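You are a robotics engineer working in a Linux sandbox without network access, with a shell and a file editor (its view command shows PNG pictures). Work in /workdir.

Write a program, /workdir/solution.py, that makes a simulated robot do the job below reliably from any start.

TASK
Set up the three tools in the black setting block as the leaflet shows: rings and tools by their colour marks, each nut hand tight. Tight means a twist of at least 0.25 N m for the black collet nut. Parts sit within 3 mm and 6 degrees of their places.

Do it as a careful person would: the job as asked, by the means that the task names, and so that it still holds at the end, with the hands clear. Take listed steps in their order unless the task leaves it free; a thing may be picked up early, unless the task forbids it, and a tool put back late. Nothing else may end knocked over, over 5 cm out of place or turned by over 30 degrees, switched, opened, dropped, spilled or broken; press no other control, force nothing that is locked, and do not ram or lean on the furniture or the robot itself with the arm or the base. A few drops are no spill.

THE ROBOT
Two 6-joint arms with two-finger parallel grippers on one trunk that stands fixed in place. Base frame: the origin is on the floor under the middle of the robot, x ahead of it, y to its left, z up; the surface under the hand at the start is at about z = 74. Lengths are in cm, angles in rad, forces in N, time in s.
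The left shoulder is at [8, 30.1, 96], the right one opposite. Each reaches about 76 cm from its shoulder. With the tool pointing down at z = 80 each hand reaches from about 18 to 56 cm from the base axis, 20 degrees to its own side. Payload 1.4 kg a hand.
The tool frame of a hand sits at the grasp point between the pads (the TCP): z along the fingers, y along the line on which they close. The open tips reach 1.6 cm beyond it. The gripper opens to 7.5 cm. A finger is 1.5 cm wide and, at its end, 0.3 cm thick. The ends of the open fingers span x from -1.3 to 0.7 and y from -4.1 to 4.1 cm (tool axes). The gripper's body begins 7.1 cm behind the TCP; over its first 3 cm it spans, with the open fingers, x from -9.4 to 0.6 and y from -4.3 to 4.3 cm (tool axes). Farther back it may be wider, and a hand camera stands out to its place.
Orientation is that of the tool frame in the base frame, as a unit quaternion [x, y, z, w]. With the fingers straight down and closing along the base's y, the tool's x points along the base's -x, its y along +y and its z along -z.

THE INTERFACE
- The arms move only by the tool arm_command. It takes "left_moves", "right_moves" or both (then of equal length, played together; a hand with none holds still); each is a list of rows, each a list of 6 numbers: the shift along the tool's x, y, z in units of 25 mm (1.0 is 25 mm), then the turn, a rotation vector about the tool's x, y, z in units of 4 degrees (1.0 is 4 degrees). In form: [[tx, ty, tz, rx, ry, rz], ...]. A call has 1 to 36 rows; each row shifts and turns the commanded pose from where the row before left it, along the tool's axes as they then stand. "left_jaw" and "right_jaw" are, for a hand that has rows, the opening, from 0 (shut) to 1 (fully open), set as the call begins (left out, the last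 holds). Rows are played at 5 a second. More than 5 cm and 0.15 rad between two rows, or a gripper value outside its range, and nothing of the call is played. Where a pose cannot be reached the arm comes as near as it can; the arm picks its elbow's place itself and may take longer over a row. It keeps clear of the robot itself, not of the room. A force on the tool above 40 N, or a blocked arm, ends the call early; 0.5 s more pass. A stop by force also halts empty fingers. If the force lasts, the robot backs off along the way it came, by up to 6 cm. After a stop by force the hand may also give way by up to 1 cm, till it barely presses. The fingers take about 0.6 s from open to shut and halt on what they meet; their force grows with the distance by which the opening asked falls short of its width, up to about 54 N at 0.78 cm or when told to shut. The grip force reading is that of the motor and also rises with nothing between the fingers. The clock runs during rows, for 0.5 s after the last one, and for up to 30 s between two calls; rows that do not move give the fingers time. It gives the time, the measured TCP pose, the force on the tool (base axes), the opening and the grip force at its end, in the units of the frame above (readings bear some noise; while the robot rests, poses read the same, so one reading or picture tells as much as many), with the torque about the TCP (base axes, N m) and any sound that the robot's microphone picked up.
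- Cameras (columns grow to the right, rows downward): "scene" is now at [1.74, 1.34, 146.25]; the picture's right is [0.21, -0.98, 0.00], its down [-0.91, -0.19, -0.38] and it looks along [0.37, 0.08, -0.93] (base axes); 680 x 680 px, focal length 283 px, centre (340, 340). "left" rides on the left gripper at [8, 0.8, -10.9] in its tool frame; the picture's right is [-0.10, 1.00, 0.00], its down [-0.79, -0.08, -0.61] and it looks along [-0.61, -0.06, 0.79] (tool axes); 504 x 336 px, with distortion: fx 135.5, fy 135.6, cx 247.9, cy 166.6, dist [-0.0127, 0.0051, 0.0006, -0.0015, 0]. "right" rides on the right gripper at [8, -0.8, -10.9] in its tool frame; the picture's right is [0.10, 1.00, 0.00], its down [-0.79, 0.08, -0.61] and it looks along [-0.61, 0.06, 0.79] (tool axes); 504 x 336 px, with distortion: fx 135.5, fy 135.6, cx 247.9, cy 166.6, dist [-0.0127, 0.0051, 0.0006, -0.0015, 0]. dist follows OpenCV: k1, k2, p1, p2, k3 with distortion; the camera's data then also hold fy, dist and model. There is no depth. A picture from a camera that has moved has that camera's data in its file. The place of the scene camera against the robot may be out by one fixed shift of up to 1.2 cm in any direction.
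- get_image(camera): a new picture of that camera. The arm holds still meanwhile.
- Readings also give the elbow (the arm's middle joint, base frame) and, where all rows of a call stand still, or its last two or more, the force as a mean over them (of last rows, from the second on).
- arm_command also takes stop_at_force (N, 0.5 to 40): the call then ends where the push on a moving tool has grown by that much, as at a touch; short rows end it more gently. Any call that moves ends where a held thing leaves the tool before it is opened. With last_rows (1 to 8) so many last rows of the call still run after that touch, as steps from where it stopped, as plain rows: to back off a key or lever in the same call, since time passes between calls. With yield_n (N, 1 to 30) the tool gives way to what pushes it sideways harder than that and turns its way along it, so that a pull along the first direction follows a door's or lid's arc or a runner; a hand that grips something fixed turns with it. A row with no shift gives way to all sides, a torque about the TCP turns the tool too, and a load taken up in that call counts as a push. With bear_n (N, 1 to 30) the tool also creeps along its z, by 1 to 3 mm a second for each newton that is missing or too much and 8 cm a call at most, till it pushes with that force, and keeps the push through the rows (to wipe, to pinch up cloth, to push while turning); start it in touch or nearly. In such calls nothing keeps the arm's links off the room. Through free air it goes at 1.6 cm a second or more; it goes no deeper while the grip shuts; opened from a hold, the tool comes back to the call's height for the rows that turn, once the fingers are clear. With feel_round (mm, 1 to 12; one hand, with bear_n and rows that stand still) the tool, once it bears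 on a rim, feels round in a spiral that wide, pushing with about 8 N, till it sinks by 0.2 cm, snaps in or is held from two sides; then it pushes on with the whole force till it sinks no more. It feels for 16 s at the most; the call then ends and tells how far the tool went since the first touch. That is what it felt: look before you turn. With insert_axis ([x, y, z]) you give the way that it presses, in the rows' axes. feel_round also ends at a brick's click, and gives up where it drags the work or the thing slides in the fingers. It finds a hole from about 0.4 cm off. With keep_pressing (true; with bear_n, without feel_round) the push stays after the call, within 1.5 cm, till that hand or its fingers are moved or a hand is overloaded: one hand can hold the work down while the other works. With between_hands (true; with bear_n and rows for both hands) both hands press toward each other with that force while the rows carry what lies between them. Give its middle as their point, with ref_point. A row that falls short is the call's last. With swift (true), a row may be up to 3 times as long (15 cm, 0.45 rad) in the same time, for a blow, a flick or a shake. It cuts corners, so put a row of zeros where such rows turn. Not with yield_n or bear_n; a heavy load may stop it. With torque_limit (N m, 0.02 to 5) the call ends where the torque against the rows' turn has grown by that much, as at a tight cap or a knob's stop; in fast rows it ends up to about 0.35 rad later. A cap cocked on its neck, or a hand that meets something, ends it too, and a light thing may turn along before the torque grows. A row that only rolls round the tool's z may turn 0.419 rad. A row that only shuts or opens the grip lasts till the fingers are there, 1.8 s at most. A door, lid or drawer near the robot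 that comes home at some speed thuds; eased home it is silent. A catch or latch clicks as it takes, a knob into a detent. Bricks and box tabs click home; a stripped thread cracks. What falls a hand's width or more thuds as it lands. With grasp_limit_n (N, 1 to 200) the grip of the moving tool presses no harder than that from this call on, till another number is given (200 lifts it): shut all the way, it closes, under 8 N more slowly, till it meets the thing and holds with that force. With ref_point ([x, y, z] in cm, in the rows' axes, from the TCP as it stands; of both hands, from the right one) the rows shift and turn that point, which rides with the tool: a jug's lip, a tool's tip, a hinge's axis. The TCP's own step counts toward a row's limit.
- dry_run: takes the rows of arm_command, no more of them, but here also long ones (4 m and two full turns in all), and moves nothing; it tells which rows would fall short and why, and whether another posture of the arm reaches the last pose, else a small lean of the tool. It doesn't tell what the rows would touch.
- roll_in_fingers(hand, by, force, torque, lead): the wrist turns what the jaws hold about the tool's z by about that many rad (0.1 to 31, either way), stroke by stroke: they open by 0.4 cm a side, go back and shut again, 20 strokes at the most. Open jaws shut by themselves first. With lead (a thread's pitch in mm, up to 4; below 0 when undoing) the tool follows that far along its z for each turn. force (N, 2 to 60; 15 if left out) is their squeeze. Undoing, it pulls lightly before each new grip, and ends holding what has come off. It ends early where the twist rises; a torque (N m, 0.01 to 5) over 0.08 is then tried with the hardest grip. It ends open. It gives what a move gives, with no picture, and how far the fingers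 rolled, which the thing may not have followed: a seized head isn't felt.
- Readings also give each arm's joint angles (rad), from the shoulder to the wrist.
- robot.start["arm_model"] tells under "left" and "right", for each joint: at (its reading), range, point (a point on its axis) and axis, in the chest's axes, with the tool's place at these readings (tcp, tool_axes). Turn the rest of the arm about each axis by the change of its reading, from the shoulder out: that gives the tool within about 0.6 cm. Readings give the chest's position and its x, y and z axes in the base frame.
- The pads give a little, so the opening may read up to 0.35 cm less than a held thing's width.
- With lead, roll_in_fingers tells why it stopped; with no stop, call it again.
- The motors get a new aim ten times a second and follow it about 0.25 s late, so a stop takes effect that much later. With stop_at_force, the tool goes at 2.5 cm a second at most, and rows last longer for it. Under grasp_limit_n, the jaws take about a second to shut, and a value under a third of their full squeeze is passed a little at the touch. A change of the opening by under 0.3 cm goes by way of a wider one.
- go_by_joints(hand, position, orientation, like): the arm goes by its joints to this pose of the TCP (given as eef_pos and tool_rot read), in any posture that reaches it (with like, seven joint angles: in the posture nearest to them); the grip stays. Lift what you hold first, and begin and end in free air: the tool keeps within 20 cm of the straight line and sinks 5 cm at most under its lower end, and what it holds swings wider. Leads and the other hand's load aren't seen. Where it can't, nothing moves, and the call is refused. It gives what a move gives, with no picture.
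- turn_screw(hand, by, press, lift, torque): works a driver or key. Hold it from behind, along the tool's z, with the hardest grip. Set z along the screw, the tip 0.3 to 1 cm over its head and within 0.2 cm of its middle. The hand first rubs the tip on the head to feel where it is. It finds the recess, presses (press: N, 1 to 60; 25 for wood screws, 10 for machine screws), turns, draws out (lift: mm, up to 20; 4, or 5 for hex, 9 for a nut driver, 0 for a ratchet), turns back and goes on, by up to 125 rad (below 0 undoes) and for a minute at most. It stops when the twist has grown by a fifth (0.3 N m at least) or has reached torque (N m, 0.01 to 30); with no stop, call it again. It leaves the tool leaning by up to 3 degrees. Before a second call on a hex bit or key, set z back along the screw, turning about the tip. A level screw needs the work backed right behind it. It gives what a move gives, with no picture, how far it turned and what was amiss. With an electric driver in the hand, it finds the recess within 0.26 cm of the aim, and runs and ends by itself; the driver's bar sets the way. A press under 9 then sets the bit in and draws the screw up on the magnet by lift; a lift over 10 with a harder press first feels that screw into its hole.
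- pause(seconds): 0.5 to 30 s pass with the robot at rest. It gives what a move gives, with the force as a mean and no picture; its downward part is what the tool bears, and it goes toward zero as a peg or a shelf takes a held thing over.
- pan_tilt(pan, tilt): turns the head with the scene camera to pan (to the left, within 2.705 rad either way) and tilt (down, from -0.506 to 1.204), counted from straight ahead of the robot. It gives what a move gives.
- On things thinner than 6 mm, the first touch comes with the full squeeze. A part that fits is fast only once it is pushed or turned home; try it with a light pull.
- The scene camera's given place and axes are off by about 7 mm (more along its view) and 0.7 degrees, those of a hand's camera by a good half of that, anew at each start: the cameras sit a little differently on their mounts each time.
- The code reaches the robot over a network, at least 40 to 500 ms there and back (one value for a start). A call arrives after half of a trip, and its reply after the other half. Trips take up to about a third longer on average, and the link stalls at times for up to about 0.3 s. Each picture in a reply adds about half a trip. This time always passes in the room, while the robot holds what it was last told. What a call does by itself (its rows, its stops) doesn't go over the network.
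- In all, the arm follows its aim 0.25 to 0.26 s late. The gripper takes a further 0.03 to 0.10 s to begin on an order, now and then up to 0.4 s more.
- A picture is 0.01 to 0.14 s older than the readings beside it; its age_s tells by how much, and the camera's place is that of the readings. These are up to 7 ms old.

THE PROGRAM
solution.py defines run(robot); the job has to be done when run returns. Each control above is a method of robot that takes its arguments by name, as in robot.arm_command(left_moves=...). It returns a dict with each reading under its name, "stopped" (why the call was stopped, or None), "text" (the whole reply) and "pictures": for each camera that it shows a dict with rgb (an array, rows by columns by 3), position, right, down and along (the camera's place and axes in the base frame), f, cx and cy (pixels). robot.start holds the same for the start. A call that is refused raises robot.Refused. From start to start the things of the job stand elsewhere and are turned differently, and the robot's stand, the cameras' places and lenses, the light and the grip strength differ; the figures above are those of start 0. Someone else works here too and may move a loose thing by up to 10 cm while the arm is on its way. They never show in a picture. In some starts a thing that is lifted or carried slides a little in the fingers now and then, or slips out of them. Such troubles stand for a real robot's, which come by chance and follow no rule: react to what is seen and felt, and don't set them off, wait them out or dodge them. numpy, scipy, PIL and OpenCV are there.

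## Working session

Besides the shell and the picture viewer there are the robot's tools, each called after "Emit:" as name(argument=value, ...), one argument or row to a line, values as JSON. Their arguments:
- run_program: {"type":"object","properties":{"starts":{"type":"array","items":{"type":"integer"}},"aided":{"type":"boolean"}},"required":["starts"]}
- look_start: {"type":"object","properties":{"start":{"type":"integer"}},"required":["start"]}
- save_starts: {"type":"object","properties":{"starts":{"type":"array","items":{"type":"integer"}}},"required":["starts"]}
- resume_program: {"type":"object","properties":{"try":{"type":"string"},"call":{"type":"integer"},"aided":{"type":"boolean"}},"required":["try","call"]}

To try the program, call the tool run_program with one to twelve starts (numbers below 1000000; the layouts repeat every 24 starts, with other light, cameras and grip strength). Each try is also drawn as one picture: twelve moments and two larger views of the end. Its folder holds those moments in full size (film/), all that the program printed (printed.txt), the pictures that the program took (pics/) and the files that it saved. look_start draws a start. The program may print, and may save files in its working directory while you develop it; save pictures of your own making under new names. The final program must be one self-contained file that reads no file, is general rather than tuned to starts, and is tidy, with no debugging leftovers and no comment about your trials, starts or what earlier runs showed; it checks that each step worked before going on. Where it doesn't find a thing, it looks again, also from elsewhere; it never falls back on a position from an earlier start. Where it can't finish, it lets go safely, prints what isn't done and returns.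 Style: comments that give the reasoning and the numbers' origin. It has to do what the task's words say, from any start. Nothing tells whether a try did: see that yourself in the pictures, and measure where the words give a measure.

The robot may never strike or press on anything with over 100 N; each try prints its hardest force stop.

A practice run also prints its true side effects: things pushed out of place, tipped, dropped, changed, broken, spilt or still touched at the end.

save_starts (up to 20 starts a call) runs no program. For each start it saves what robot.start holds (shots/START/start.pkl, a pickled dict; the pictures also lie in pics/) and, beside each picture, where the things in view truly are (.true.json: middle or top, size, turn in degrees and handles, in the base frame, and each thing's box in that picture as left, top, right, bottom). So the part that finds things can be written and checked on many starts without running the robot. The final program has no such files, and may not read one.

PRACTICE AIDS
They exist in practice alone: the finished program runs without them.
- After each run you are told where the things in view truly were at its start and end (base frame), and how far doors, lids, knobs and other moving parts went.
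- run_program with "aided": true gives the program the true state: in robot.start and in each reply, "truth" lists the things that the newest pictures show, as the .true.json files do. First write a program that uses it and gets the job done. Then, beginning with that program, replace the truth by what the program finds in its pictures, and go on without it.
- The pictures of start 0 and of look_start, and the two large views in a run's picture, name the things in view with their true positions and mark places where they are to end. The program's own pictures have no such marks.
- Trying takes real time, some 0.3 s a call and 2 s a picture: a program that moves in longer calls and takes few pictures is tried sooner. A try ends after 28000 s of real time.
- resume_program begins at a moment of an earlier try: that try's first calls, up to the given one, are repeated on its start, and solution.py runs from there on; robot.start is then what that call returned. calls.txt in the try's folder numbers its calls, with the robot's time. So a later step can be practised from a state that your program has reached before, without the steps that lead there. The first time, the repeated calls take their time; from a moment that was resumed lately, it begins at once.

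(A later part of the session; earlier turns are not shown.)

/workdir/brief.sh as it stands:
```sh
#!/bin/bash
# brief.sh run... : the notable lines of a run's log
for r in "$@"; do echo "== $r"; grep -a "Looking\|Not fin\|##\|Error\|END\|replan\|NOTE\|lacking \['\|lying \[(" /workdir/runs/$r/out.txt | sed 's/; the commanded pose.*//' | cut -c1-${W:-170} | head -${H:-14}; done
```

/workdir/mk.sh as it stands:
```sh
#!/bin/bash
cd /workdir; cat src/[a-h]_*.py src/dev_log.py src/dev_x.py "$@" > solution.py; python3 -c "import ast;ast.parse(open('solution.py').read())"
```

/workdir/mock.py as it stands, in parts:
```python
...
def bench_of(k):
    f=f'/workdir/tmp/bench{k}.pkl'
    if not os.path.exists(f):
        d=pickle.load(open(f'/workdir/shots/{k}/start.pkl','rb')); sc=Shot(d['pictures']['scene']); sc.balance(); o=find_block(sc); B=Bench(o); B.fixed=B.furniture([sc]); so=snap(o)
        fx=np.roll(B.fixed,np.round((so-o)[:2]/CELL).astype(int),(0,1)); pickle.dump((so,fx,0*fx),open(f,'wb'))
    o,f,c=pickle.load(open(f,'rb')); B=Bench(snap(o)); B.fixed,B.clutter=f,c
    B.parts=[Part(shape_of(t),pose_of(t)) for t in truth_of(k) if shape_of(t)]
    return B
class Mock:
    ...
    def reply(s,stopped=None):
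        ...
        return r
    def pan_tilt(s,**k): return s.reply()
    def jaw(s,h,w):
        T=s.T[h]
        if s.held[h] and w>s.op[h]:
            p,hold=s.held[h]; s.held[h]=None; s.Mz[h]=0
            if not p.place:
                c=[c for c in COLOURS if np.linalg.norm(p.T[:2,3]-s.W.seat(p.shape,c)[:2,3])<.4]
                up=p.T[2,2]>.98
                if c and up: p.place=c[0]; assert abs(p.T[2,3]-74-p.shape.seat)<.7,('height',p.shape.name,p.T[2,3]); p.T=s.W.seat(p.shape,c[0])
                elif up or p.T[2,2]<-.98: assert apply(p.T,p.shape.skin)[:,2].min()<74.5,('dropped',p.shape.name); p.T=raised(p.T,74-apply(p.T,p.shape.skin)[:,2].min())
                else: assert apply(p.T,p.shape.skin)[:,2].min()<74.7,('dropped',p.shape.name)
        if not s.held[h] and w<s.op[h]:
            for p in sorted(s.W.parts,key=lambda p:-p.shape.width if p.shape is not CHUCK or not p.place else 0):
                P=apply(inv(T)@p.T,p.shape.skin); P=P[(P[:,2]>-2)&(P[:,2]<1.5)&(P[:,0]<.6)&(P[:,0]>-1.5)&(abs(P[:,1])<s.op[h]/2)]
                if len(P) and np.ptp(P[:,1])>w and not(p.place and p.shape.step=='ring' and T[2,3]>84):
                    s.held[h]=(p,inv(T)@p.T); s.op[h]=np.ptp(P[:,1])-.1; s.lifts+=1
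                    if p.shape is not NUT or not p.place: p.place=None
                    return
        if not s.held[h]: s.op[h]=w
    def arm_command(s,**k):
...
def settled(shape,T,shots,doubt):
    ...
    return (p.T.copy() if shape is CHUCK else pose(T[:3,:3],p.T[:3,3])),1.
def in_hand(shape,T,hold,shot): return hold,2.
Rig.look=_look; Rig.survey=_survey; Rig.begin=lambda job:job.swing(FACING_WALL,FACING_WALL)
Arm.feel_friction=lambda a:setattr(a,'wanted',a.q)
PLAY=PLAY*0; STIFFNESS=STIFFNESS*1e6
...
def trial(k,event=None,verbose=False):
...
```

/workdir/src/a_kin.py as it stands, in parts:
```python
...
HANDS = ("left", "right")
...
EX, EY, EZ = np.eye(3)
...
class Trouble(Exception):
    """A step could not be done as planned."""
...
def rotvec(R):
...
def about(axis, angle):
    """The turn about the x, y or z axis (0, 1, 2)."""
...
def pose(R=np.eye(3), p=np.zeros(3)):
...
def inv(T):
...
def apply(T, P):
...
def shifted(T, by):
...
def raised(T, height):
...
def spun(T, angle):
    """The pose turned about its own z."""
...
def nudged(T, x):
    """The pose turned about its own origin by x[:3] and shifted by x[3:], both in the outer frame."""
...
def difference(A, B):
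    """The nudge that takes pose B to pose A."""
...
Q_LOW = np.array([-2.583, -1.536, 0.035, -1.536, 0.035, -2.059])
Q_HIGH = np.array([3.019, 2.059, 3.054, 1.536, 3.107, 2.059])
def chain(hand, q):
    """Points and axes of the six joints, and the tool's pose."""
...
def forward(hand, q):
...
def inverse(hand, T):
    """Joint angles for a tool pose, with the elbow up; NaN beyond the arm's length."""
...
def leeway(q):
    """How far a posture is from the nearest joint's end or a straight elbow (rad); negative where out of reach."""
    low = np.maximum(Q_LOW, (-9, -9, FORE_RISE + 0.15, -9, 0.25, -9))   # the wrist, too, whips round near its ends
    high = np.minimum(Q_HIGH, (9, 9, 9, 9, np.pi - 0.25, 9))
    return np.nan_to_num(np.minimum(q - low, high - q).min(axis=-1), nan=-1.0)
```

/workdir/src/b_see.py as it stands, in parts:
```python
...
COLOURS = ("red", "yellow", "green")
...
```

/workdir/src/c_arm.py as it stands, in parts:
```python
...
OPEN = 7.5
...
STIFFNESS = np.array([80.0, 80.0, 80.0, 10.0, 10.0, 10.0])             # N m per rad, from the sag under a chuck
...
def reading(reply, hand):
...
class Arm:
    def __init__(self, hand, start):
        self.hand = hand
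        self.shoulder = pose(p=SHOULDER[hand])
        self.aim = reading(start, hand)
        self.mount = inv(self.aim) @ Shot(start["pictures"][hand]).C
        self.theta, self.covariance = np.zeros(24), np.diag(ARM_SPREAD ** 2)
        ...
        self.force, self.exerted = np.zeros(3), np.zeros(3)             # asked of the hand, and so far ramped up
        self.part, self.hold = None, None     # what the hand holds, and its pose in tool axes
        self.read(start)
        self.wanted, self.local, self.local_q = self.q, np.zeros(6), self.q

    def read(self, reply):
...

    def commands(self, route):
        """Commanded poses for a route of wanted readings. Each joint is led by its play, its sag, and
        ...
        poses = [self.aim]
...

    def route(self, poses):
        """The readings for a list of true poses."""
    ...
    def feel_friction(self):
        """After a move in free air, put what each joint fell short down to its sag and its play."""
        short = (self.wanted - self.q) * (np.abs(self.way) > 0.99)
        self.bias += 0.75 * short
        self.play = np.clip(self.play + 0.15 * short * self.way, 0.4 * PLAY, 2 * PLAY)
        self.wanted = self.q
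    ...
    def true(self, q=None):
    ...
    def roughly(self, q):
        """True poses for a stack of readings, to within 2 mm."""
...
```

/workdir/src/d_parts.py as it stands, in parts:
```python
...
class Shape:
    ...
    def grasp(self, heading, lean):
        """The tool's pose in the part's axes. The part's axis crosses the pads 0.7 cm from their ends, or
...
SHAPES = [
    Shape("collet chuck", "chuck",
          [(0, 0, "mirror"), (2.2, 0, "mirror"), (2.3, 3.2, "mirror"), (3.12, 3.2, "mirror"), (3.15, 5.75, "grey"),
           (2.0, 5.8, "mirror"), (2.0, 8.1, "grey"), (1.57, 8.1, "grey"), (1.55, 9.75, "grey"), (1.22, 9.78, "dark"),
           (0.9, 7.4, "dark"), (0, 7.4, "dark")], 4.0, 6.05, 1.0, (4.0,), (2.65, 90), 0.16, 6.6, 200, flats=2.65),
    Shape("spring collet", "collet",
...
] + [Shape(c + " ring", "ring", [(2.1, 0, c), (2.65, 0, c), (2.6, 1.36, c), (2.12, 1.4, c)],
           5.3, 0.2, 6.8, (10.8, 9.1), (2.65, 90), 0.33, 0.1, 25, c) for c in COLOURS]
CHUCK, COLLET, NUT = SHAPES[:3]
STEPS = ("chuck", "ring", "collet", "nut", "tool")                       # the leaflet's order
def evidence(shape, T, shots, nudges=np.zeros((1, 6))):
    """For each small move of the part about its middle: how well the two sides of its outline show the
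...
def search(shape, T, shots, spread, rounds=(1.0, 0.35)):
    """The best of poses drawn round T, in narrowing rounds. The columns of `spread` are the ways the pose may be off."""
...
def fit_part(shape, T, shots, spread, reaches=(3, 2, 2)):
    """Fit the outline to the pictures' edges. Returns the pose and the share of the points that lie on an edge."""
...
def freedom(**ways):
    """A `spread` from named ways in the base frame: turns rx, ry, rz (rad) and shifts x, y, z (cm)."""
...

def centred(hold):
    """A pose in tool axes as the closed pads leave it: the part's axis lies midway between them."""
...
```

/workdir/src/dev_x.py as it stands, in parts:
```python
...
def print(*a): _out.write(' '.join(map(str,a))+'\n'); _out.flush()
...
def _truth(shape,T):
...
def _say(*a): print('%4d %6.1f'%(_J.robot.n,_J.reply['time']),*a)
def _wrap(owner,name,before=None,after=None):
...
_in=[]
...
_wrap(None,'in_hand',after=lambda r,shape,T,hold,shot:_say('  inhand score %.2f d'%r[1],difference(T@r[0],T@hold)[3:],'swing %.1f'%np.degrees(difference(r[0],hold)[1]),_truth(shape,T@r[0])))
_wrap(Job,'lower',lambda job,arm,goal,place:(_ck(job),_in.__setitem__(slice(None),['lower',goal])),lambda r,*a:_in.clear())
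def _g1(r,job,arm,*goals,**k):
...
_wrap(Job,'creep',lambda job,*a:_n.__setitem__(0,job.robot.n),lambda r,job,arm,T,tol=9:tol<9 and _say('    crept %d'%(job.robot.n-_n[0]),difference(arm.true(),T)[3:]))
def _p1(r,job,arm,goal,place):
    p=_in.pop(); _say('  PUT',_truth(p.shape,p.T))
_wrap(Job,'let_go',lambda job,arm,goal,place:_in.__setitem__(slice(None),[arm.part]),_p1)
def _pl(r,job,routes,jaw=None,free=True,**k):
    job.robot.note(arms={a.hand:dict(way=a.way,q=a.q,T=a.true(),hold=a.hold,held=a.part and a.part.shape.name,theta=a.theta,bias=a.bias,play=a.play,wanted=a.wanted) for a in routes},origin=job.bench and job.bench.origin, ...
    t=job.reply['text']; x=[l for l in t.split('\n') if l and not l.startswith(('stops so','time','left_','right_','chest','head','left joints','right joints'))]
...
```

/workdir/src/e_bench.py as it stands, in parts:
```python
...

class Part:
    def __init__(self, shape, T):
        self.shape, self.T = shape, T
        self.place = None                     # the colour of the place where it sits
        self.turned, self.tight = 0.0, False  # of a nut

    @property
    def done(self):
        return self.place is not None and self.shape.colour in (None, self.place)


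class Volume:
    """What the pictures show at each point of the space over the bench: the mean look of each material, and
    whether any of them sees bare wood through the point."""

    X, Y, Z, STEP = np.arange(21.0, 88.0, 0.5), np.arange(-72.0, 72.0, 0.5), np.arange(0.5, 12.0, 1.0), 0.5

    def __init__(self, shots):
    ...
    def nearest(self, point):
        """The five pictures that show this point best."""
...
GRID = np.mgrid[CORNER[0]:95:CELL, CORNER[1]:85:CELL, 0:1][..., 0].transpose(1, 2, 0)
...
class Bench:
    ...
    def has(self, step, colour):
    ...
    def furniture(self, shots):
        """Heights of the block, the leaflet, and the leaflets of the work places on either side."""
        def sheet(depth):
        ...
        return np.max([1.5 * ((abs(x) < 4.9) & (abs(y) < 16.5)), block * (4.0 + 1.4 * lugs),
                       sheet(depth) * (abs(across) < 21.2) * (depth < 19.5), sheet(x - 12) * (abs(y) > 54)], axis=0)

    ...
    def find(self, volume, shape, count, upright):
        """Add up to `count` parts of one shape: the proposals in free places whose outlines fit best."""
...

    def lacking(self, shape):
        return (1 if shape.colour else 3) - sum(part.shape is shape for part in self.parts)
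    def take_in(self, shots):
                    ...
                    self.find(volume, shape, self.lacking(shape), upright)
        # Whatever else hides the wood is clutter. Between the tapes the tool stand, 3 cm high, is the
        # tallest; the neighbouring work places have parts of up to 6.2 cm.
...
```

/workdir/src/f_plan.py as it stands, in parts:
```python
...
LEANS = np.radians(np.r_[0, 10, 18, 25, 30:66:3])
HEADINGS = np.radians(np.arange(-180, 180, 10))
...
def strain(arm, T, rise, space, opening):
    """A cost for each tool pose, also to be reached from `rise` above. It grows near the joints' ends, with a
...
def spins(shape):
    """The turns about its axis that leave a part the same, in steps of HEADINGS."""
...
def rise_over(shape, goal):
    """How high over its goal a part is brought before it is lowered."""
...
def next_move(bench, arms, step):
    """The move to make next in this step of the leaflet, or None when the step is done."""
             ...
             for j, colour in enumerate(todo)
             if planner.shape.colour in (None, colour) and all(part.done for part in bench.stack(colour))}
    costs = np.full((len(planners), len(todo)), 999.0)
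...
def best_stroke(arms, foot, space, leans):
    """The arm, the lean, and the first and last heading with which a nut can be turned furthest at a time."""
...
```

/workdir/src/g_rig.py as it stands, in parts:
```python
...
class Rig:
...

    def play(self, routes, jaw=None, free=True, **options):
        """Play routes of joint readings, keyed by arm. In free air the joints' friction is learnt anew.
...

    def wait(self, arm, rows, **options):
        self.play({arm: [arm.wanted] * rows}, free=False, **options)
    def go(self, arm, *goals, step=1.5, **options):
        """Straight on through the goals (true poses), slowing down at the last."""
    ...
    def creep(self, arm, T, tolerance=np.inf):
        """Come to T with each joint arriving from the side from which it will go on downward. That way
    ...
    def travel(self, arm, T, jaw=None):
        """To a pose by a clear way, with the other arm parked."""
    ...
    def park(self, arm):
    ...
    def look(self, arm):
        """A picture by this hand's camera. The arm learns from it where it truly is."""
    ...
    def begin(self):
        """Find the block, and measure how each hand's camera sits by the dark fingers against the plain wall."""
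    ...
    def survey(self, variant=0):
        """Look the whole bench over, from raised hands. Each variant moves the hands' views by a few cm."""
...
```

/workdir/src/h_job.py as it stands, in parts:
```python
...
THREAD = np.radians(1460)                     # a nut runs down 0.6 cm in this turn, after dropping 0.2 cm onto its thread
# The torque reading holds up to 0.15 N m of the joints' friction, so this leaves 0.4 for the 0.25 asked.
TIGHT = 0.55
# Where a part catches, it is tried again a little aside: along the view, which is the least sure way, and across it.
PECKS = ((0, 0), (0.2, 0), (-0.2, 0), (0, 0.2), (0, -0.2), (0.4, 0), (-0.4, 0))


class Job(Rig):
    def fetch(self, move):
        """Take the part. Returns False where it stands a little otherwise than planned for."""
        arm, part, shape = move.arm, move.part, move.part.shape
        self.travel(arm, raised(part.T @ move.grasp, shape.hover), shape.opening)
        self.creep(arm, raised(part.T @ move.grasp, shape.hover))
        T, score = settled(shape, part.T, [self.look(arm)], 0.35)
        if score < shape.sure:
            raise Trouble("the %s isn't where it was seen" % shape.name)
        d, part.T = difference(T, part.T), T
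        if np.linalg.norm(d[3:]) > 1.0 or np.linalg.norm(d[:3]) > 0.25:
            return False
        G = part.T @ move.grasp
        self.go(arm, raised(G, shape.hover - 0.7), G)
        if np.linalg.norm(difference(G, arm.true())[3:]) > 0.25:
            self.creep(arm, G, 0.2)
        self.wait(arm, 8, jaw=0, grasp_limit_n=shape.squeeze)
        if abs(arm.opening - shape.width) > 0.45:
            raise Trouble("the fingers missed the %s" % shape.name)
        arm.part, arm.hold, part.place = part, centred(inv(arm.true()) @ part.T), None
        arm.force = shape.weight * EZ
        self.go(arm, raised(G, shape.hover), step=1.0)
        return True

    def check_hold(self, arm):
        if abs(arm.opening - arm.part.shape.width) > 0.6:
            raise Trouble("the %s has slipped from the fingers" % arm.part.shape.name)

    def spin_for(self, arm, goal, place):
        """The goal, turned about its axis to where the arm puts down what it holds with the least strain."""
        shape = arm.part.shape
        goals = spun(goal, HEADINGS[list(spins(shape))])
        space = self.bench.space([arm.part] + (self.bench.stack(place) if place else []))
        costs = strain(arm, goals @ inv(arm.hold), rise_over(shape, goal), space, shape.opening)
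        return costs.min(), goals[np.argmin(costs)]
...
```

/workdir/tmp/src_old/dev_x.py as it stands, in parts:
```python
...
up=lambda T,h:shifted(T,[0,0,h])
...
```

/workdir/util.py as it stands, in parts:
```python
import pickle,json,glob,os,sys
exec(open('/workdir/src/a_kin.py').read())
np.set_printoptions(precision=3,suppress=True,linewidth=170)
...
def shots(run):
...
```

```bash
cd /workdir && mkdir -p old && cp -r src old/src_020 && python3 - <<'E'
import re
def sub(f,a,b):
    s=open(f).read(); assert s.count(a)==1,(f,a[:60],s.count(a)); open(f,'w').write(s.replace(a,b))
def between(f,a,b,new):
    s=open(f).read(); i=s.index(a); j=s.index(b,i) if b else len(s); open(f,'w').write(s[:i]+new+s[j:])

sub('src/a_kin.py','''    high = np.minimum(Q_HIGH, (9, 9, 9, 9, np.pi - 0.25, 9))
''','''    high = np.minimum(Q_HIGH, (9, 9, 2.65, 9, np.pi - 0.25, 9))         # folded further, the arm meets its shoulder
''')

between('src/c_arm.py','    def commands(self, route):','    def route(self, poses):','''    def target(self, way):
        """The pose to command for the wanted readings. Each joint is led by its sag, by its play in this way,
        and by the stretch of its spring that gives the force asked of the hand."""
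        points, axes, T = chain(self.hand, self.wanted)
        stretch = np.cross(axes, T[:3, 3] - points) @ self.exerted / 100 / STIFFNESS
        return forward(self.hand, np.clip(self.wanted + self.bias + self.play * way + stretch, Q_LOW, Q_HIGH))

    def commands(self, route):
        """Commanded poses, from the present one on, for as much of a route as one call holds. That much is
        taken off the route."""
        poses = [self.aim]
        while route and len(poses) < 31:
            self.way = np.clip(self.way + (route[0] - self.wanted) / 0.0015, -1, 1)
            self.exerted = self.exerted + np.clip(self.force - self.exerted, -2.0, 2.0)    # 2 N a row is gentle
            self.wanted = route.pop(0)
            poses += between(poses[-1], self.target(self.way), 4.8, 0.145)      # just within a row's limits
        # An arm that ends a call 0.22 rad behind its command counts as blocked, and a chuck far out sags that
        # much. There the three lifting joints are eased to where their friction helps to bear it.
        if np.linalg.norm(difference(poses[-1], forward(self.hand, self.wanted))[:3]) > 0.17:
            poses += poses[-1:] * 3 + [self.target(np.r_[self.way[0], 0.5, 0.5, 0.5, self.way[4:]])]
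        return poses

''')
sub('src/c_arm.py','        self.bias += 0.75 * short\n','        self.bias = np.clip(self.bias + 0.75 * short, -0.045, 0.045)\n')

between('src/g_rig.py','    def play(self, routes','    def wait(self','''    def take(self, reply):
        self.reply = reply
        for arm in self.arms:
            arm.read(reply)

    def play(self, routes, jaw=None, free=True, **options):
        """Play routes of joint readings, keyed by arm. In free air the joints' friction is learnt anew.
        A stop is trouble, unless a torque limit asks for it and the nut holds or slips in the fingers."""
        routes = {arm: list(route) for arm, route in routes.items()}
        while any(routes.values()):
            paths = {arm: arm.commands(route) for arm, route in routes.items()}
            for arm, path in paths.items():
                poses = np.array(path + path[-1:] * (max(map(len, paths.values())) - len(path)))
                steps, arm.aim = inv(poses[:-1]) @ poses[1:], poses[-1]
                options[arm.hand + "_moves"] = np.c_[steps[:, :3, 3] / 2.5, np.degrees(rotvec(steps[:, :3, :3])) / 4].tolist()
                if jaw is not None:
                    options[arm.hand + "_jaw"] = float(np.clip(jaw / OPEN, 0, 1))
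            try:
                self.take(self.robot.arm_command(**options))
                stopped = next((key for key in self.reply if "out of reach" in key), self.reply["stopped"])
            except self.robot.Refused as refusal:
                stopped = "refused: %s" % refusal
            if stopped and "torque_limit" in options and ("torque" in stopped or "left the tool" in stopped):
                for arm in self.arms:                                   # both are now told to stay as they stand
                    arm.aim, arm.wanted, arm.exerted = reading(self.reply, arm.hand), arm.q, np.zeros(3)
                return
            if stopped:
                self.regain()
                raise Trouble(stopped)
        if free:
            for arm in routes:
                arm.feel_friction()

    def regain(self):
        """Rows count from the pose last commanded, and after a stop that is known only roughly. Sending each
        arm to where it stands, or failing that a little out and up, makes it known again."""
        for arm in self.arms:
            arm.force = arm.exerted = arm.force * (arm.opening > 0.3)
            arm.aim, arm.wanted = reading(self.reply, arm.hand), arm.q
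            for T in shifted(arm.target(0.0), np.outer((0, 3), EX + EZ)):
                try:
                    self.take(self.robot.go_by_joints(
                        hand=arm.hand, position=T[:3, 3].tolist(), like=np.insert(arm.q, 2, 0).tolist(),
                        orientation=Rotation.from_matrix(T[:3, :3]).as_quat().tolist()))
                except self.robot.Refused:
                    continue
                arm.aim, arm.wanted = T, arm.q
                break

''')

sub('src/d_parts.py','''def centred(hold):''','''def standing(shape, seat, shots):
    """How high a part stands over its seat, and the evidence that it is there at all."""
    T, score = search(shape, raised(seat, 1.0), shots, freedom(x=0.06, y=0.06, z=1.2), (1.0, 0.3))
    T = fit_part(shape, T, shots, freedom(x=0.05, y=0.05, z=0.3))[0]
    return T[2, 3] - seat[2, 3], max(score, evidence(shape, T, shots)[0][0])


def centred(hold):''')
sub('src/d_parts.py','0.33, 0.1, 25, c)','0.33, 0.1, 35, c)')

between('src/e_bench.py','class Part:','class Volume:','''class Part:
    def __init__(self, shape, T):
        self.shape, self.T = shape, T
        self.place, self.home = None, False   # the colour of the place where it sits, and whether right down
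        self.turned, self.tight = 0.0, False  # of a nut

    def sit(self, place, seat, height):
        """Pictures give the height to about 0.25 cm; parts that catch on the way stand 0.9 cm high or more."""
        self.place, self.home = place, height < 0.55
        self.T = seat if self.home else raised(seat, height)

    @property
    def done(self):
        return self.home and self.shape.colour in (None, self.place)


''')
sub('src/e_bench.py','''        """Heights of the block, the leaflet, and the leaflets of the work places on either side."""''','''        """Heights of the block, the leaflet, the leaflets of the work places on either side, and the robot's trunk."""''')
sub('src/e_bench.py','''sheet(x - 12) * (abs(y) > 54)], axis=0)''','''sheet(x - 12) * (abs(y) > 54),
                       30.0 * (GRID[..., 0] < 14.5) * (abs(GRID[..., 1]) < 22)], axis=0)''')
between('src/e_bench.py','    def lacking(self, shape):','        # Whatever else hides','''    def find_seated(self, volume, shape):
        """Look for a part on top of the places that are ready for it."""
        for colour in COLOURS:
            seat = self.seat(shape, colour)
            if self.lacking(shape) and len(self.stack(colour)) == STEPS.index(shape.step):
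                height, score = standing(shape, seat, volume.nearest(apply(seat, shape.height / 2 * EZ)))
                if score > max(0.8 * shape.sure, 0.22):
                    self.parts.append(Part(shape, seat))
                    self.parts[-1].sit(colour, seat, height)

    def lacking(self, shape):
        return (1 if shape.colour else 3) - sum(part.shape is shape for part in self.parts)

    def take_in(self, shots):
        """Find all loose parts anew, and whatever else lies about."""
        if self.fixed is None:
            self.fixed = self.furniture(shots[::2])
        volume = Volume(shots)
        self.parts = [part for part in self.parts if part.place]
        for upright in (True, False):
            for shape in sorted(SHAPES, key=lambda shape: -shape.height * shape.radius):
                if not upright:
                    self.find_seated(volume, shape)
                if self.lacking(shape):
                    self.find(volume, shape, self.lacking(shape), upright)
''')
sub('src/f_plan.py','''all(part.done for part in bench.stack(colour))}''','''all(part.done or part is planner.part for part in bench.stack(colour))}''')

between('src/h_job.py','# The torque reading holds',None,'''# The torque reading holds up to 0.15 N m of the joints' friction, so this leaves 0.4 for the 0.25 asked.
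TIGHT = 0.55
# Parts find their way in from 0.3 cm off. One that catches is tried again by that much ahead or aside, and
# further along the view, which is the least sure way.
PECKS = ((0, 0), (0.3, 0), (-0.3, 0), (0, 0.3), (0, -0.3), (0.6, 0), (-0.6, 0))


class Job(Rig):
    def fetch(self, move):
        """Take the part. Returns False where it stands a little otherwise than planned for."""
        arm, part, shape = move.arm, move.part, move.part.shape
        self.travel(arm, raised(part.T @ move.grasp, shape.hover), shape.opening)
        self.creep(arm, raised(part.T @ move.grasp, shape.hover))
        shot = self.look(arm)
        if not part.place:
            T, score = settled(shape, part.T, [shot], 0.35)
            if score < shape.sure:
                raise Trouble("the %s isn't where it was seen" % shape.name)
            d, part.T = difference(T, part.T), T
            if np.linalg.norm(d[3:]) > 1.0 or np.linalg.norm(d[:3]) > 0.25:
                return False
        G = part.T @ move.grasp
        self.go(arm, raised(G, shape.hover - 0.7), G)
        if np.linalg.norm(difference(G, arm.true())[3:]) > 0.25:
            self.creep(arm, G, 0.2)
        self.wait(arm, 8, jaw=0, grasp_limit_n=shape.squeeze)
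        if abs(arm.opening - shape.width) > 0.45:
            self.bench.parts.remove(part)
            raise Trouble("the fingers missed the %s" % shape.name)
        arm.part, arm.hold, arm.taken = part, centred(inv(arm.true()) @ part.T), (part.T, part.place, arm.true())
        arm.force, part.place, part.home = shape.weight * EZ, None, False
        self.go(arm, raised(G, rise_over(shape, part.T)), step=1.0)
        return True

    def check_hold(self, arm):
        if abs(arm.opening - arm.part.shape.width) > 0.6:
            raise Trouble("the %s has slipped from the fingers" % arm.part.shape.name)

    def bring(self, arm, goal, place):
        """Carry the part to over its goal, and see there how it lies in the fingers. Returns the goal, turned
        about its axis to where the arm has the least strain."""
        shape, rise = arm.part.shape, rise_over(arm.part.shape, goal)
        goals = spun(goal, HEADINGS[list(spins(shape))])
        space = self.bench.space([arm.part] + (self.bench.stack(place) if place else []))
        for _ in range(3):
            self.check_hold(arm)
            costs = strain(arm, goals @ inv(arm.hold), rise, space, shape.opening)
            if np.isinf(costs.min()):
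                raise Trouble("the %s can't be put down as it is held" % shape.name)
            goal, before = goals[np.argmin(costs)], arm.hold
            self.travel(arm, raised(goal @ inv(arm.hold), rise))
            self.creep(arm, raised(goal @ inv(arm.hold), rise))
            self.check_hold(arm)
            shot = self.look(arm)
            arm.hold = in_hand(shape, arm.true(), arm.hold, shot)[0]
            if np.linalg.norm(difference(arm.hold, before)[:3]) < 0.1:
                break
        return goal

    def sink(self, arm, goal, aims, height, limit):
        """Lower the part to this height over each of the aims in turn, till it gets under the limit. The soft arm
        trails by up to 0.4 cm and presses only 8 N for each cm, so after the first it is urged by that much."""
        for k, aim in enumerate(aims[:1] + aims):
            self.go(arm, raised(aim @ inv(arm.hold), height - 0.4 * (k > 0)), step=0.3 if k else 0.6, free=False)
            self.check_hold(arm)
            if (arm.true() @ arm.hold)[2, 3] - goal[2, 3] < limit:
                return True
        return False

    def lower(self, arm, goal, place):
        """Lower the part gate by gate, and tell whether it got home. If it catches at the first, it is lifted and
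        tried a little aside. Past that it can't stray, and is worked in: a chuck by turning it between the lugs,
        the others by sliding them to and fro across the middle."""
        shape, across = arm.part.shape, arm.true()[:3, 1] * (1, 1, 0)
        # The fingertips would reach the chuck's nose before a collet is home; it drops the last 0.5 cm.
        end = 0.5 if place and shape is COLLET else -0.1
        gates = [gate - shape.seat for gate in shape.gates] if place else [2.5 if shape.slim and goal[2, 2] > 0.9 else 0.3]
        stages = [(gate - 0.7, gate - 0.25) for gate in gates if gate > end + 1] + [(end, end + (0.45 if place else 0.9))]
        for ahead, aside in PECKS:
            entry = shifted(goal, ahead * np.cross(across, EZ) + aside * across)
            self.go(arm, raised(entry @ inv(arm.hold), gates[0] + 0.6))
            self.creep(arm, raised(entry @ inv(arm.hold), gates[0] + 0.4), 0.12)
            if self.sink(arm, goal, [entry], *stages[0]):
                if shape is CHUCK:
                    aims = list(spun(entry, np.array([0, 0.1, -0.1, 0.2, -0.2, 0.3, -0.3])))
                else:                         # friction holds it back by about 0.5 cm
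                    aims = [entry] + list(shifted(entry, 0.9 * about(2, 1.57 + 2.7 * np.arange(8)) @ across))
                if all(self.sink(arm, goal, aims, *stage) for stage in stages[1:]):
                    return True
                break
        self.go(arm, raised(goal @ inv(arm.hold), rise_over(shape, goal)), step=1.0, free=False)
        return False

    def let_go(self, arm):
        """Hand the weight over, let the arm's springs relax so that it doesn't jump, open, and rise."""
        part, arm.force = arm.part, np.zeros(3)
        self.go(arm, arm.true(), free=False)
        self.wait(arm, 3, jaw=part.shape.opening)
        arm.part = None
        self.go(arm, raised(arm.true(), part.shape.hover))

    def inspect(self, part, shot):
        """See that a part is in its place, and how high. One that isn't there has to be found anew."""
        seat = self.bench.seat(part.shape, part.place)
        height, score = standing(part.shape, seat, [shot])
        if score < 0.6 * part.shape.sure:     # the part underneath hides some of its outline
            self.bench.parts.remove(part)
            raise Trouble("the %s isn't in the %s place" % (part.shape.name, part.place))
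        part.sit(part.place, seat, height)

    def put(self, arm, goal, place):
        part = arm.part
        if not any(self.lower(arm, self.bring(arm, goal, place), place) for _ in range(2)):
            raise Trouble("the %s doesn't go home" % part.shape.name)
        part.T, part.place = goal, place
        self.let_go(arm)
        if place:
            self.inspect(part, self.look(arm))

    def tighten(self, nut):
        """Run the nut down stroke by stroke, the hand circling it, then twist it tight."""
        stack = self.bench.stack(nut.place)
        # Round a tool, the gripper's body clears the tip from a lean of 40 degrees on.
        leans = LEANS[(LEANS > 0.7) | (stack[-1] is nut)]
        arm, lean, first, last = best_stroke(self.arms, nut.T[:3, 3], self.bench.space(stack), leans[leans < 1.0])

        def grip(heading):
            sunk = 0.2 + 0.6 * min(nut.turned / THREAD, 1.0)
            return shifted(NUT.grasp(heading, lean), self.bench.seat(NUT, nut.place)[:3, 3] - sunk * EZ)

        def circle(start, end, pause, **options):
            headings = np.linspace(start, end, int(abs(end - start) / 0.125) + 2)[1:]
            self.play({arm: [arm.wanted] * pause + arm.route([grip(h) for h in headings] + [grip(end)])}, **options)

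        def heading_now():
            return np.arctan2(-arm.true()[0, 1], arm.true()[1, 1])

        def torque():
            return self.reply[arm.hand + "_ft_torque"][2]

        back, start = pose(p=-5 * EZ), (first + last) / 2 + 0.25
        self.travel(arm, grip(start) @ back, NUT.opening)
        self.look(arm)
        self.go(arm, grip(start))
        snug, nut.tight = nut.turned > THREAD, False
        while not nut.tight and nut.turned < 2 * THREAD:
            # To run it down, 0.6 cm short of the nut's width gives some 40 N, which slips before harm is done.
            self.wait(arm, 4, jaw=0 if snug else NUT.width - 0.6, grasp_limit_n=200)
            if abs(arm.opening - NUT.width) > 0.45:
                raise Trouble("the fingers missed the nut")
            if snug:
                for heading in start - 0.05 * np.arange(1, 15):         # the torque grows by 0.13 N m a step
                    self.play({arm: arm.route([grip(heading)] * 2)}, free=False)
                    nut.tight = torque() > TIGHT
                    if nut.tight:
                        break
            else:
                arm.force = (-1.0 if nut.turned else -3.0) * EZ         # a light push makes the thread catch
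                circle(start, last, 0, free=False, torque_limit=0.25)
            snug, arm.force = not snug and (self.reply["stopped"] or torque() > 0.22), np.zeros(3)
            nut.turned += start - heading_now()
            if snug or nut.tight:
                self.go(arm, nudged(arm.true(), np.r_[0.07 * EZ, 0, 0, 0]), free=False)     # unwind before opening
            start = (first + last) / 2 + 0.25 if snug or nut.tight else first
            circle(heading_now(), start, 3, jaw=NUT.opening)
        self.go(arm, grip(start) @ back)
        self.regain()
        nut.tight = nut.tight and nut.turned > 0.85 * THREAD            # any sooner, it has only jammed
        if not nut.tight:
            raise Trouble("the %s nut doesn't get tight" % nut.place)
        nut.T = raised(self.bench.seat(NUT, nut.place), -0.8)
        if stack[-1] is not nut:
            self.inspect(stack[-1], self.look(arm))

    def put_back(self, arm):
        """Return the part to where it was taken from. If need be, the hand just goes back to where it took it."""
        part, (T, place, G) = arm.part, arm.taken
        try:
            self.put(arm, T, place)
        except Trouble:
            if arm.part and arm.opening > 0.3:
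                self.travel(arm, raised(G, rise_over(part.shape, T)))
                self.go(arm, G, step=0.6, free=False)
                self.let_go(arm)

    def withdraw(self):
        """Empty the hands, and park them."""
        for arm in self.arms:
            if arm.part and arm.opening > 0.3:
                self.put_back(arm)
            if arm.part or arm.opening < OPEN - 0.5:
                lost, arm.part, arm.force = arm.part, None, np.zeros(3)
                self.bench.parts = [part for part in self.bench.parts if part is not lost]
                self.wait(arm, 3, jaw=min(arm.opening + 2, OPEN))
            self.park(arm)

    def do(self, step):
        """One step of the leaflet, for all three places."""
        for _ in range(12):
            for nut in self.bench.parts:
                if nut.shape is NUT and nut.done and not nut.tight:
                    self.tighten(nut)
            move = next_move(self.bench, self.arms, step)
            if move is None:
                return
            if self.fetch(move):
                self.put(move.arm, move.goal, move.place)
        raise Trouble("the %ss don't get to their places" % step)

    def work(self, attempt):
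        """Look at how things stand, and do whatever of the leaflet is left."""
        if self.bench:
            self.withdraw()
        else:
            self.begin()
        self.survey(attempt)
        for step in STEPS:
            self.do(step)
        for nut in self.bench.parts:          # a collet chuck is tightened with the tool in: make sure of each
            if nut.shape is NUT:
                self.tighten(nut)

    def undone(self):
        """What is left to do, in words."""
        if not self.bench:
            return ["everything"]
        return (["the %s of the %s place" % (step, colour) for colour in COLOURS for step in STEPS
                 if not self.bench.has(step, colour)]
                + ["tightening the %s nut" % nut.place for nut in self.bench.parts
                   if nut.shape is NUT and nut.done and not nut.tight])


def run(robot):
    job = Job(robot)
    for attempt in range(ATTEMPTS):
        try:
            job.work(attempt)
            if not job.undone():
                break
        except Trouble as trouble:
            print("Looking again:", trouble)
    for _ in range(3):
        try:
            job.withdraw()
            break
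        except Trouble as trouble:
            print("Withdrawing again:", trouble)
    print("Not done: " + ", ".join(job.undone()) if job.undone() else "All three tools are set up.")
''')
sub('src/h_job.py','''# Parts find their way''','''ATTEMPTS = 14                                 # each slip or surprise costs one
# Parts find their way''')
sub('src/c_arm.py','''        self.part, self.hold = None, None     # what the hand holds, and its pose in tool axes
''','''        self.part, self.hold = None, None     # what the hand holds, and its pose in tool axes
        self.taken = None                     # the pose and place that it came from, and the tool's pose there
''')
# dev hooks
sub('src/dev_x.py','''def _p1(r,job,arm,goal,place):
    p=_in.pop(); _say('  PUT',_truth(p.shape,p.T))
_wrap(Job,'let_go',lambda job,arm,goal,place:_in.__setitem__(slice(None),[arm.part]),_p1)''','''def _p1(r,job,arm):
    p=_in.pop(); _say('  PUT',_truth(p.shape,p.T))
_wrap(Job,'let_go',lambda job,arm:_in.__setitem__(slice(None),[arm.part]),_p1)
_wrap(None,'standing',after=lambda r,shape,seat,shots:(len(shots)==1 or r[1]>.15) and _say('  standing' if len(shots)==1 else '  NOTE standing',shape.name,'dz %.2f score %.2f'%r))''')
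sub('src/dev_x.py',"wanted=a.wanted)","wanted=a.wanted,aim=a.aim)")
sub('src/dev_x.py',"lambda r,*a:_in.clear())","lambda r,*a:(_in.clear(),r or _say('  NOTE lower failed')))")
sub('mock.py',"    def pan_tilt(s,**k): return s.reply()\n","""    def pan_tilt(s,**k): return s.reply()
    def go_by_joints(s,hand,position,orientation,like): s.T[hand]=pose(Rotation.from_quat(orientation).as_matrix(),position); return s.reply()
""")
sub('mock.py',"def in_hand(shape,T,hold,shot): return hold,2.\n","""def in_hand(shape,T,hold,shot): return hold,2.
def standing(shape,seat,shots): return 0.,float(any(p.shape is shape and np.linalg.norm(p.T[:3,3]-seat[:3,3])<1 for p in M.W.parts))
""")
sub('mock.py',"p.T=s.W.seat(p.shape,c[0])\n","p.T=s.W.seat(p.shape,c[0]); p.home=True\n")
sub('mock.py',"if p.shape is not NUT or not p.place: p.place=None\n","if p.shape is not NUT or not p.place: p.place=None; p.home=False\n")
sub('mock.py',"B.fixed,B.clutter=f,c\n","B.fixed,B.clutter=np.maximum(f,30.*(GRID[...,0]<14.5)*(abs(GRID[...,1])<22)),c\n")
E
sed -i 's/Looking\\|Not fin/Looking\\|Not done\\|Withdrawing/' brief.sh; cat brief.sh; ls mock_more.py 2>/dev/null; (python3 mock.py 0 1 2 3 4 5 6 7 8 9 10 11 > tmp/m1.txt 2>&1 &  python3 mock.py 12 13 14 15 16 17 18 19 20 21 22 23 > tmp/m2.txt 2>&1; wait); cat tmp/m1.txt tmp/m2.txt | cut -c1-250
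```

```text
#!/bin/bash
# brief.sh run... : the notable lines of a run's log
for r in "$@"; do echo "== $r"; grep -a "Looking\|Not done\|Withdrawing\|##\|Error\|END\|replan\|NOTE\|lacking \['\|lying \[(" /workdir/runs/$r/out.txt | sed 's/; the commanded pose.*//' | cut -c1-${W:-170} | head -${H:-14}; done
0 OK 389 calls 49 grips sim 1064 cpu 17 {'hand': (0.1, 11), 'arm': (4.7, 132)} 
1 OK 369 calls 48 grips sim 1000 cpu 16 {'hand': (0.1, 11), 'arm': (4.5, 27)} 
2 OK 377 calls 50 grips sim 1022 cpu 16 {'hand': (0.1, 11), 'arm': (2.4, 88)} 
3 OK 396 calls 55 grips sim 1075 cpu 16 {'hand': (0.1, 11), 'arm': (4.1, 92)} 
4 OK 381 calls 50 grips sim 1045 cpu 17 {'hand': (0.1, 11), 'arm': (8.1, 103)} 
5 OK 406 calls 56 grips sim 1108 cpu 17 {'hand': (0.1, 24), 'arm': (6.5, 54)} 
6 OK 401 calls 54 grips sim 1083 cpu 17 {'hand': (0.1, 11), 'arm': (4.9, 126)} 
7 OK 417 calls 63 grips sim 1103 cpu 16 {'hand': (0.1, 11), 'arm': (7.5, 277)} 
8 OK 383 calls 50 grips sim 1050 cpu 17 {'hand': (0.1, 11), 'arm': (3.9, 201)} 
9 OK 396 calls 54 grips sim 1041 cpu 16 {'hand': (0.1, 24), 'arm': (6.0, 328)} 
10 OK 378 calls 50 grips sim 1032 cpu 16 {'hand': (0.1, 11), 'arm': (4.5, 143)} 
11 OK 377 calls 49 grips sim 1049 cpu 15 {'hand': (0.1, 42), 'arm': (1.8, 76)} 
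12 OK 441 calls 64 grips sim 1155 cpu 19 {'hand': (0.1, 38), 'arm': (6.5, 218)} 
13 OK 378 calls 49 grips sim 1057 cpu 17 {'hand': (0.1, 11), 'arm': (1.6, 323)} 
14 OK 402 calls 56 grips sim 1086 cpu 17 {'hand': (0.1, 11), 'arm': (2.0, 87)} 
15 OK 420 calls 63 grips sim 1124 cpu 17 {'hand': (0.1, 25), 'arm': (5.9, 133)} 
16 OK 398 calls 55 grips sim 1101 cpu 17 {'hand': (0.1, 26), 'arm': (0.3, 134)} 
17 OK 398 calls 54 grips sim 1059 cpu 17 {'hand': (0.1, 25), 'arm': (2.8, 126)} 
18 OK 395 calls 55 grips sim 1078 cpu 17 {'hand': (0.1, 11), 'arm': (7.4, 325)} 
19 OK 391 calls 55 grips sim 1034 cpu 16 {'hand': (0.1, 26), 'arm': (7.0, 337)} 
20 OK 412 calls 57 grips sim 1102 cpu 19 {'hand': (0.1, 25), 'arm': (6.6, 218)} 
21 OK 401 calls 54 grips sim 1072 cpu 17 {'hand': (0.1, 11), 'arm': (8.6, 197)} 
22 OK 384 calls 49 grips sim 1084 cpu 16 {'hand': (0.1, 11), 'arm': (0.0, 347)} 
23 OK 381 calls 49 grips sim 1063 cpu 15 {'hand': (0.1, 11), 'arm': (0.6, 258)} 
```

```bash
cd /workdir && cat > t36.py <<'E'
import sys; ks=list(map(int,sys.argv[1:])); __name__='x'
exec(open('/workdir/mock.py').read())
np.set_printoptions(precision=0,suppress=True)
f0=Mock.arm_command
def f(s,**k):
    w=s.worst.get('arm',(9,))[0]; r=f0(s,**k)
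    if s.worst.get('arm',(9,))[0]<min(w,1.0):
        h=[h for h in HANDS if h+'_moves' in k][0]; J=chain(h,inverse(h,s.T[h]))[0]; print(s.n,h,s.worst['arm'],'rows',len(k[h+'_moves']),'tcp',s.T[h][:3,3],'lean',np.degrees(np.arccos(-s.T[h][2,2])).round(),'J3',J[2],'J4',J[3],'J5',J[4],'origin',s.W.origin,s.held[h] and s.held[h][0].shape.name)
    return r
Mock.arm_command=f
for k in ks: trial(k,verbose=True)
E
python3 t36.py 16 22 23 | cut -c1-220
```

```text
132 left (0.7, 132) rows 19 tcp [ 32. -32.  81.] lean 51.0 J3 [ 16.   5. 105.] J4 [ 26. -18. 100.] J5 [ 28. -23.  95.] origin [54. -6. 74.] None
134 left (0.3, 134) rows 5 tcp [ 32. -32.  78.] lean 51.0 J3 [ 16.   5. 103.] J4 [ 26. -18.  96.] J5 [ 28. -23.  91.] origin [54. -6. 74.] None
All three tools are set up.
16 OK 398 calls 55 grips sim 1101 cpu 18 {'hand': (0.1, 26), 'arm': (0.3, 134)} 
125 left (0.4, 125) rows 5 tcp [ 28. -27.  78.] lean 36.0 J3 [ 16.   5. 106.] J4 [ 25. -18. 100.] J5 [ 26. -22.  94.] origin [50. -6. 74.] None
347 left (0.0, 347) rows 6 tcp [ 30. -32.  81.] lean 51.0 J3 [ 15.   5. 106.] J4 [ 24. -18. 100.] J5 [ 26. -23.  95.] origin [50. -6. 74.] None
All three tools are set up.
22 OK 384 calls 49 grips sim 1084 cpu 16 {'hand': (0.1, 11), 'arm': (0.0, 347)} 
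258 left (0.6, 258) rows 5 tcp [ 29. -26.  76.] lean 33.0 J3 [ 16.   5. 106.] J4 [ 25. -17.  99.] J5 [ 27. -21.  92.] origin [50.  4. 74.] None
All three tools are set up.
23 OK 381 calls 49 grips sim 1063 cpu 15 {'hand': (0.1, 11), 'arm': (0.6, 258)} 
```

```bash
cd /workdir && ./mk.sh
```

```text
(no output)
```

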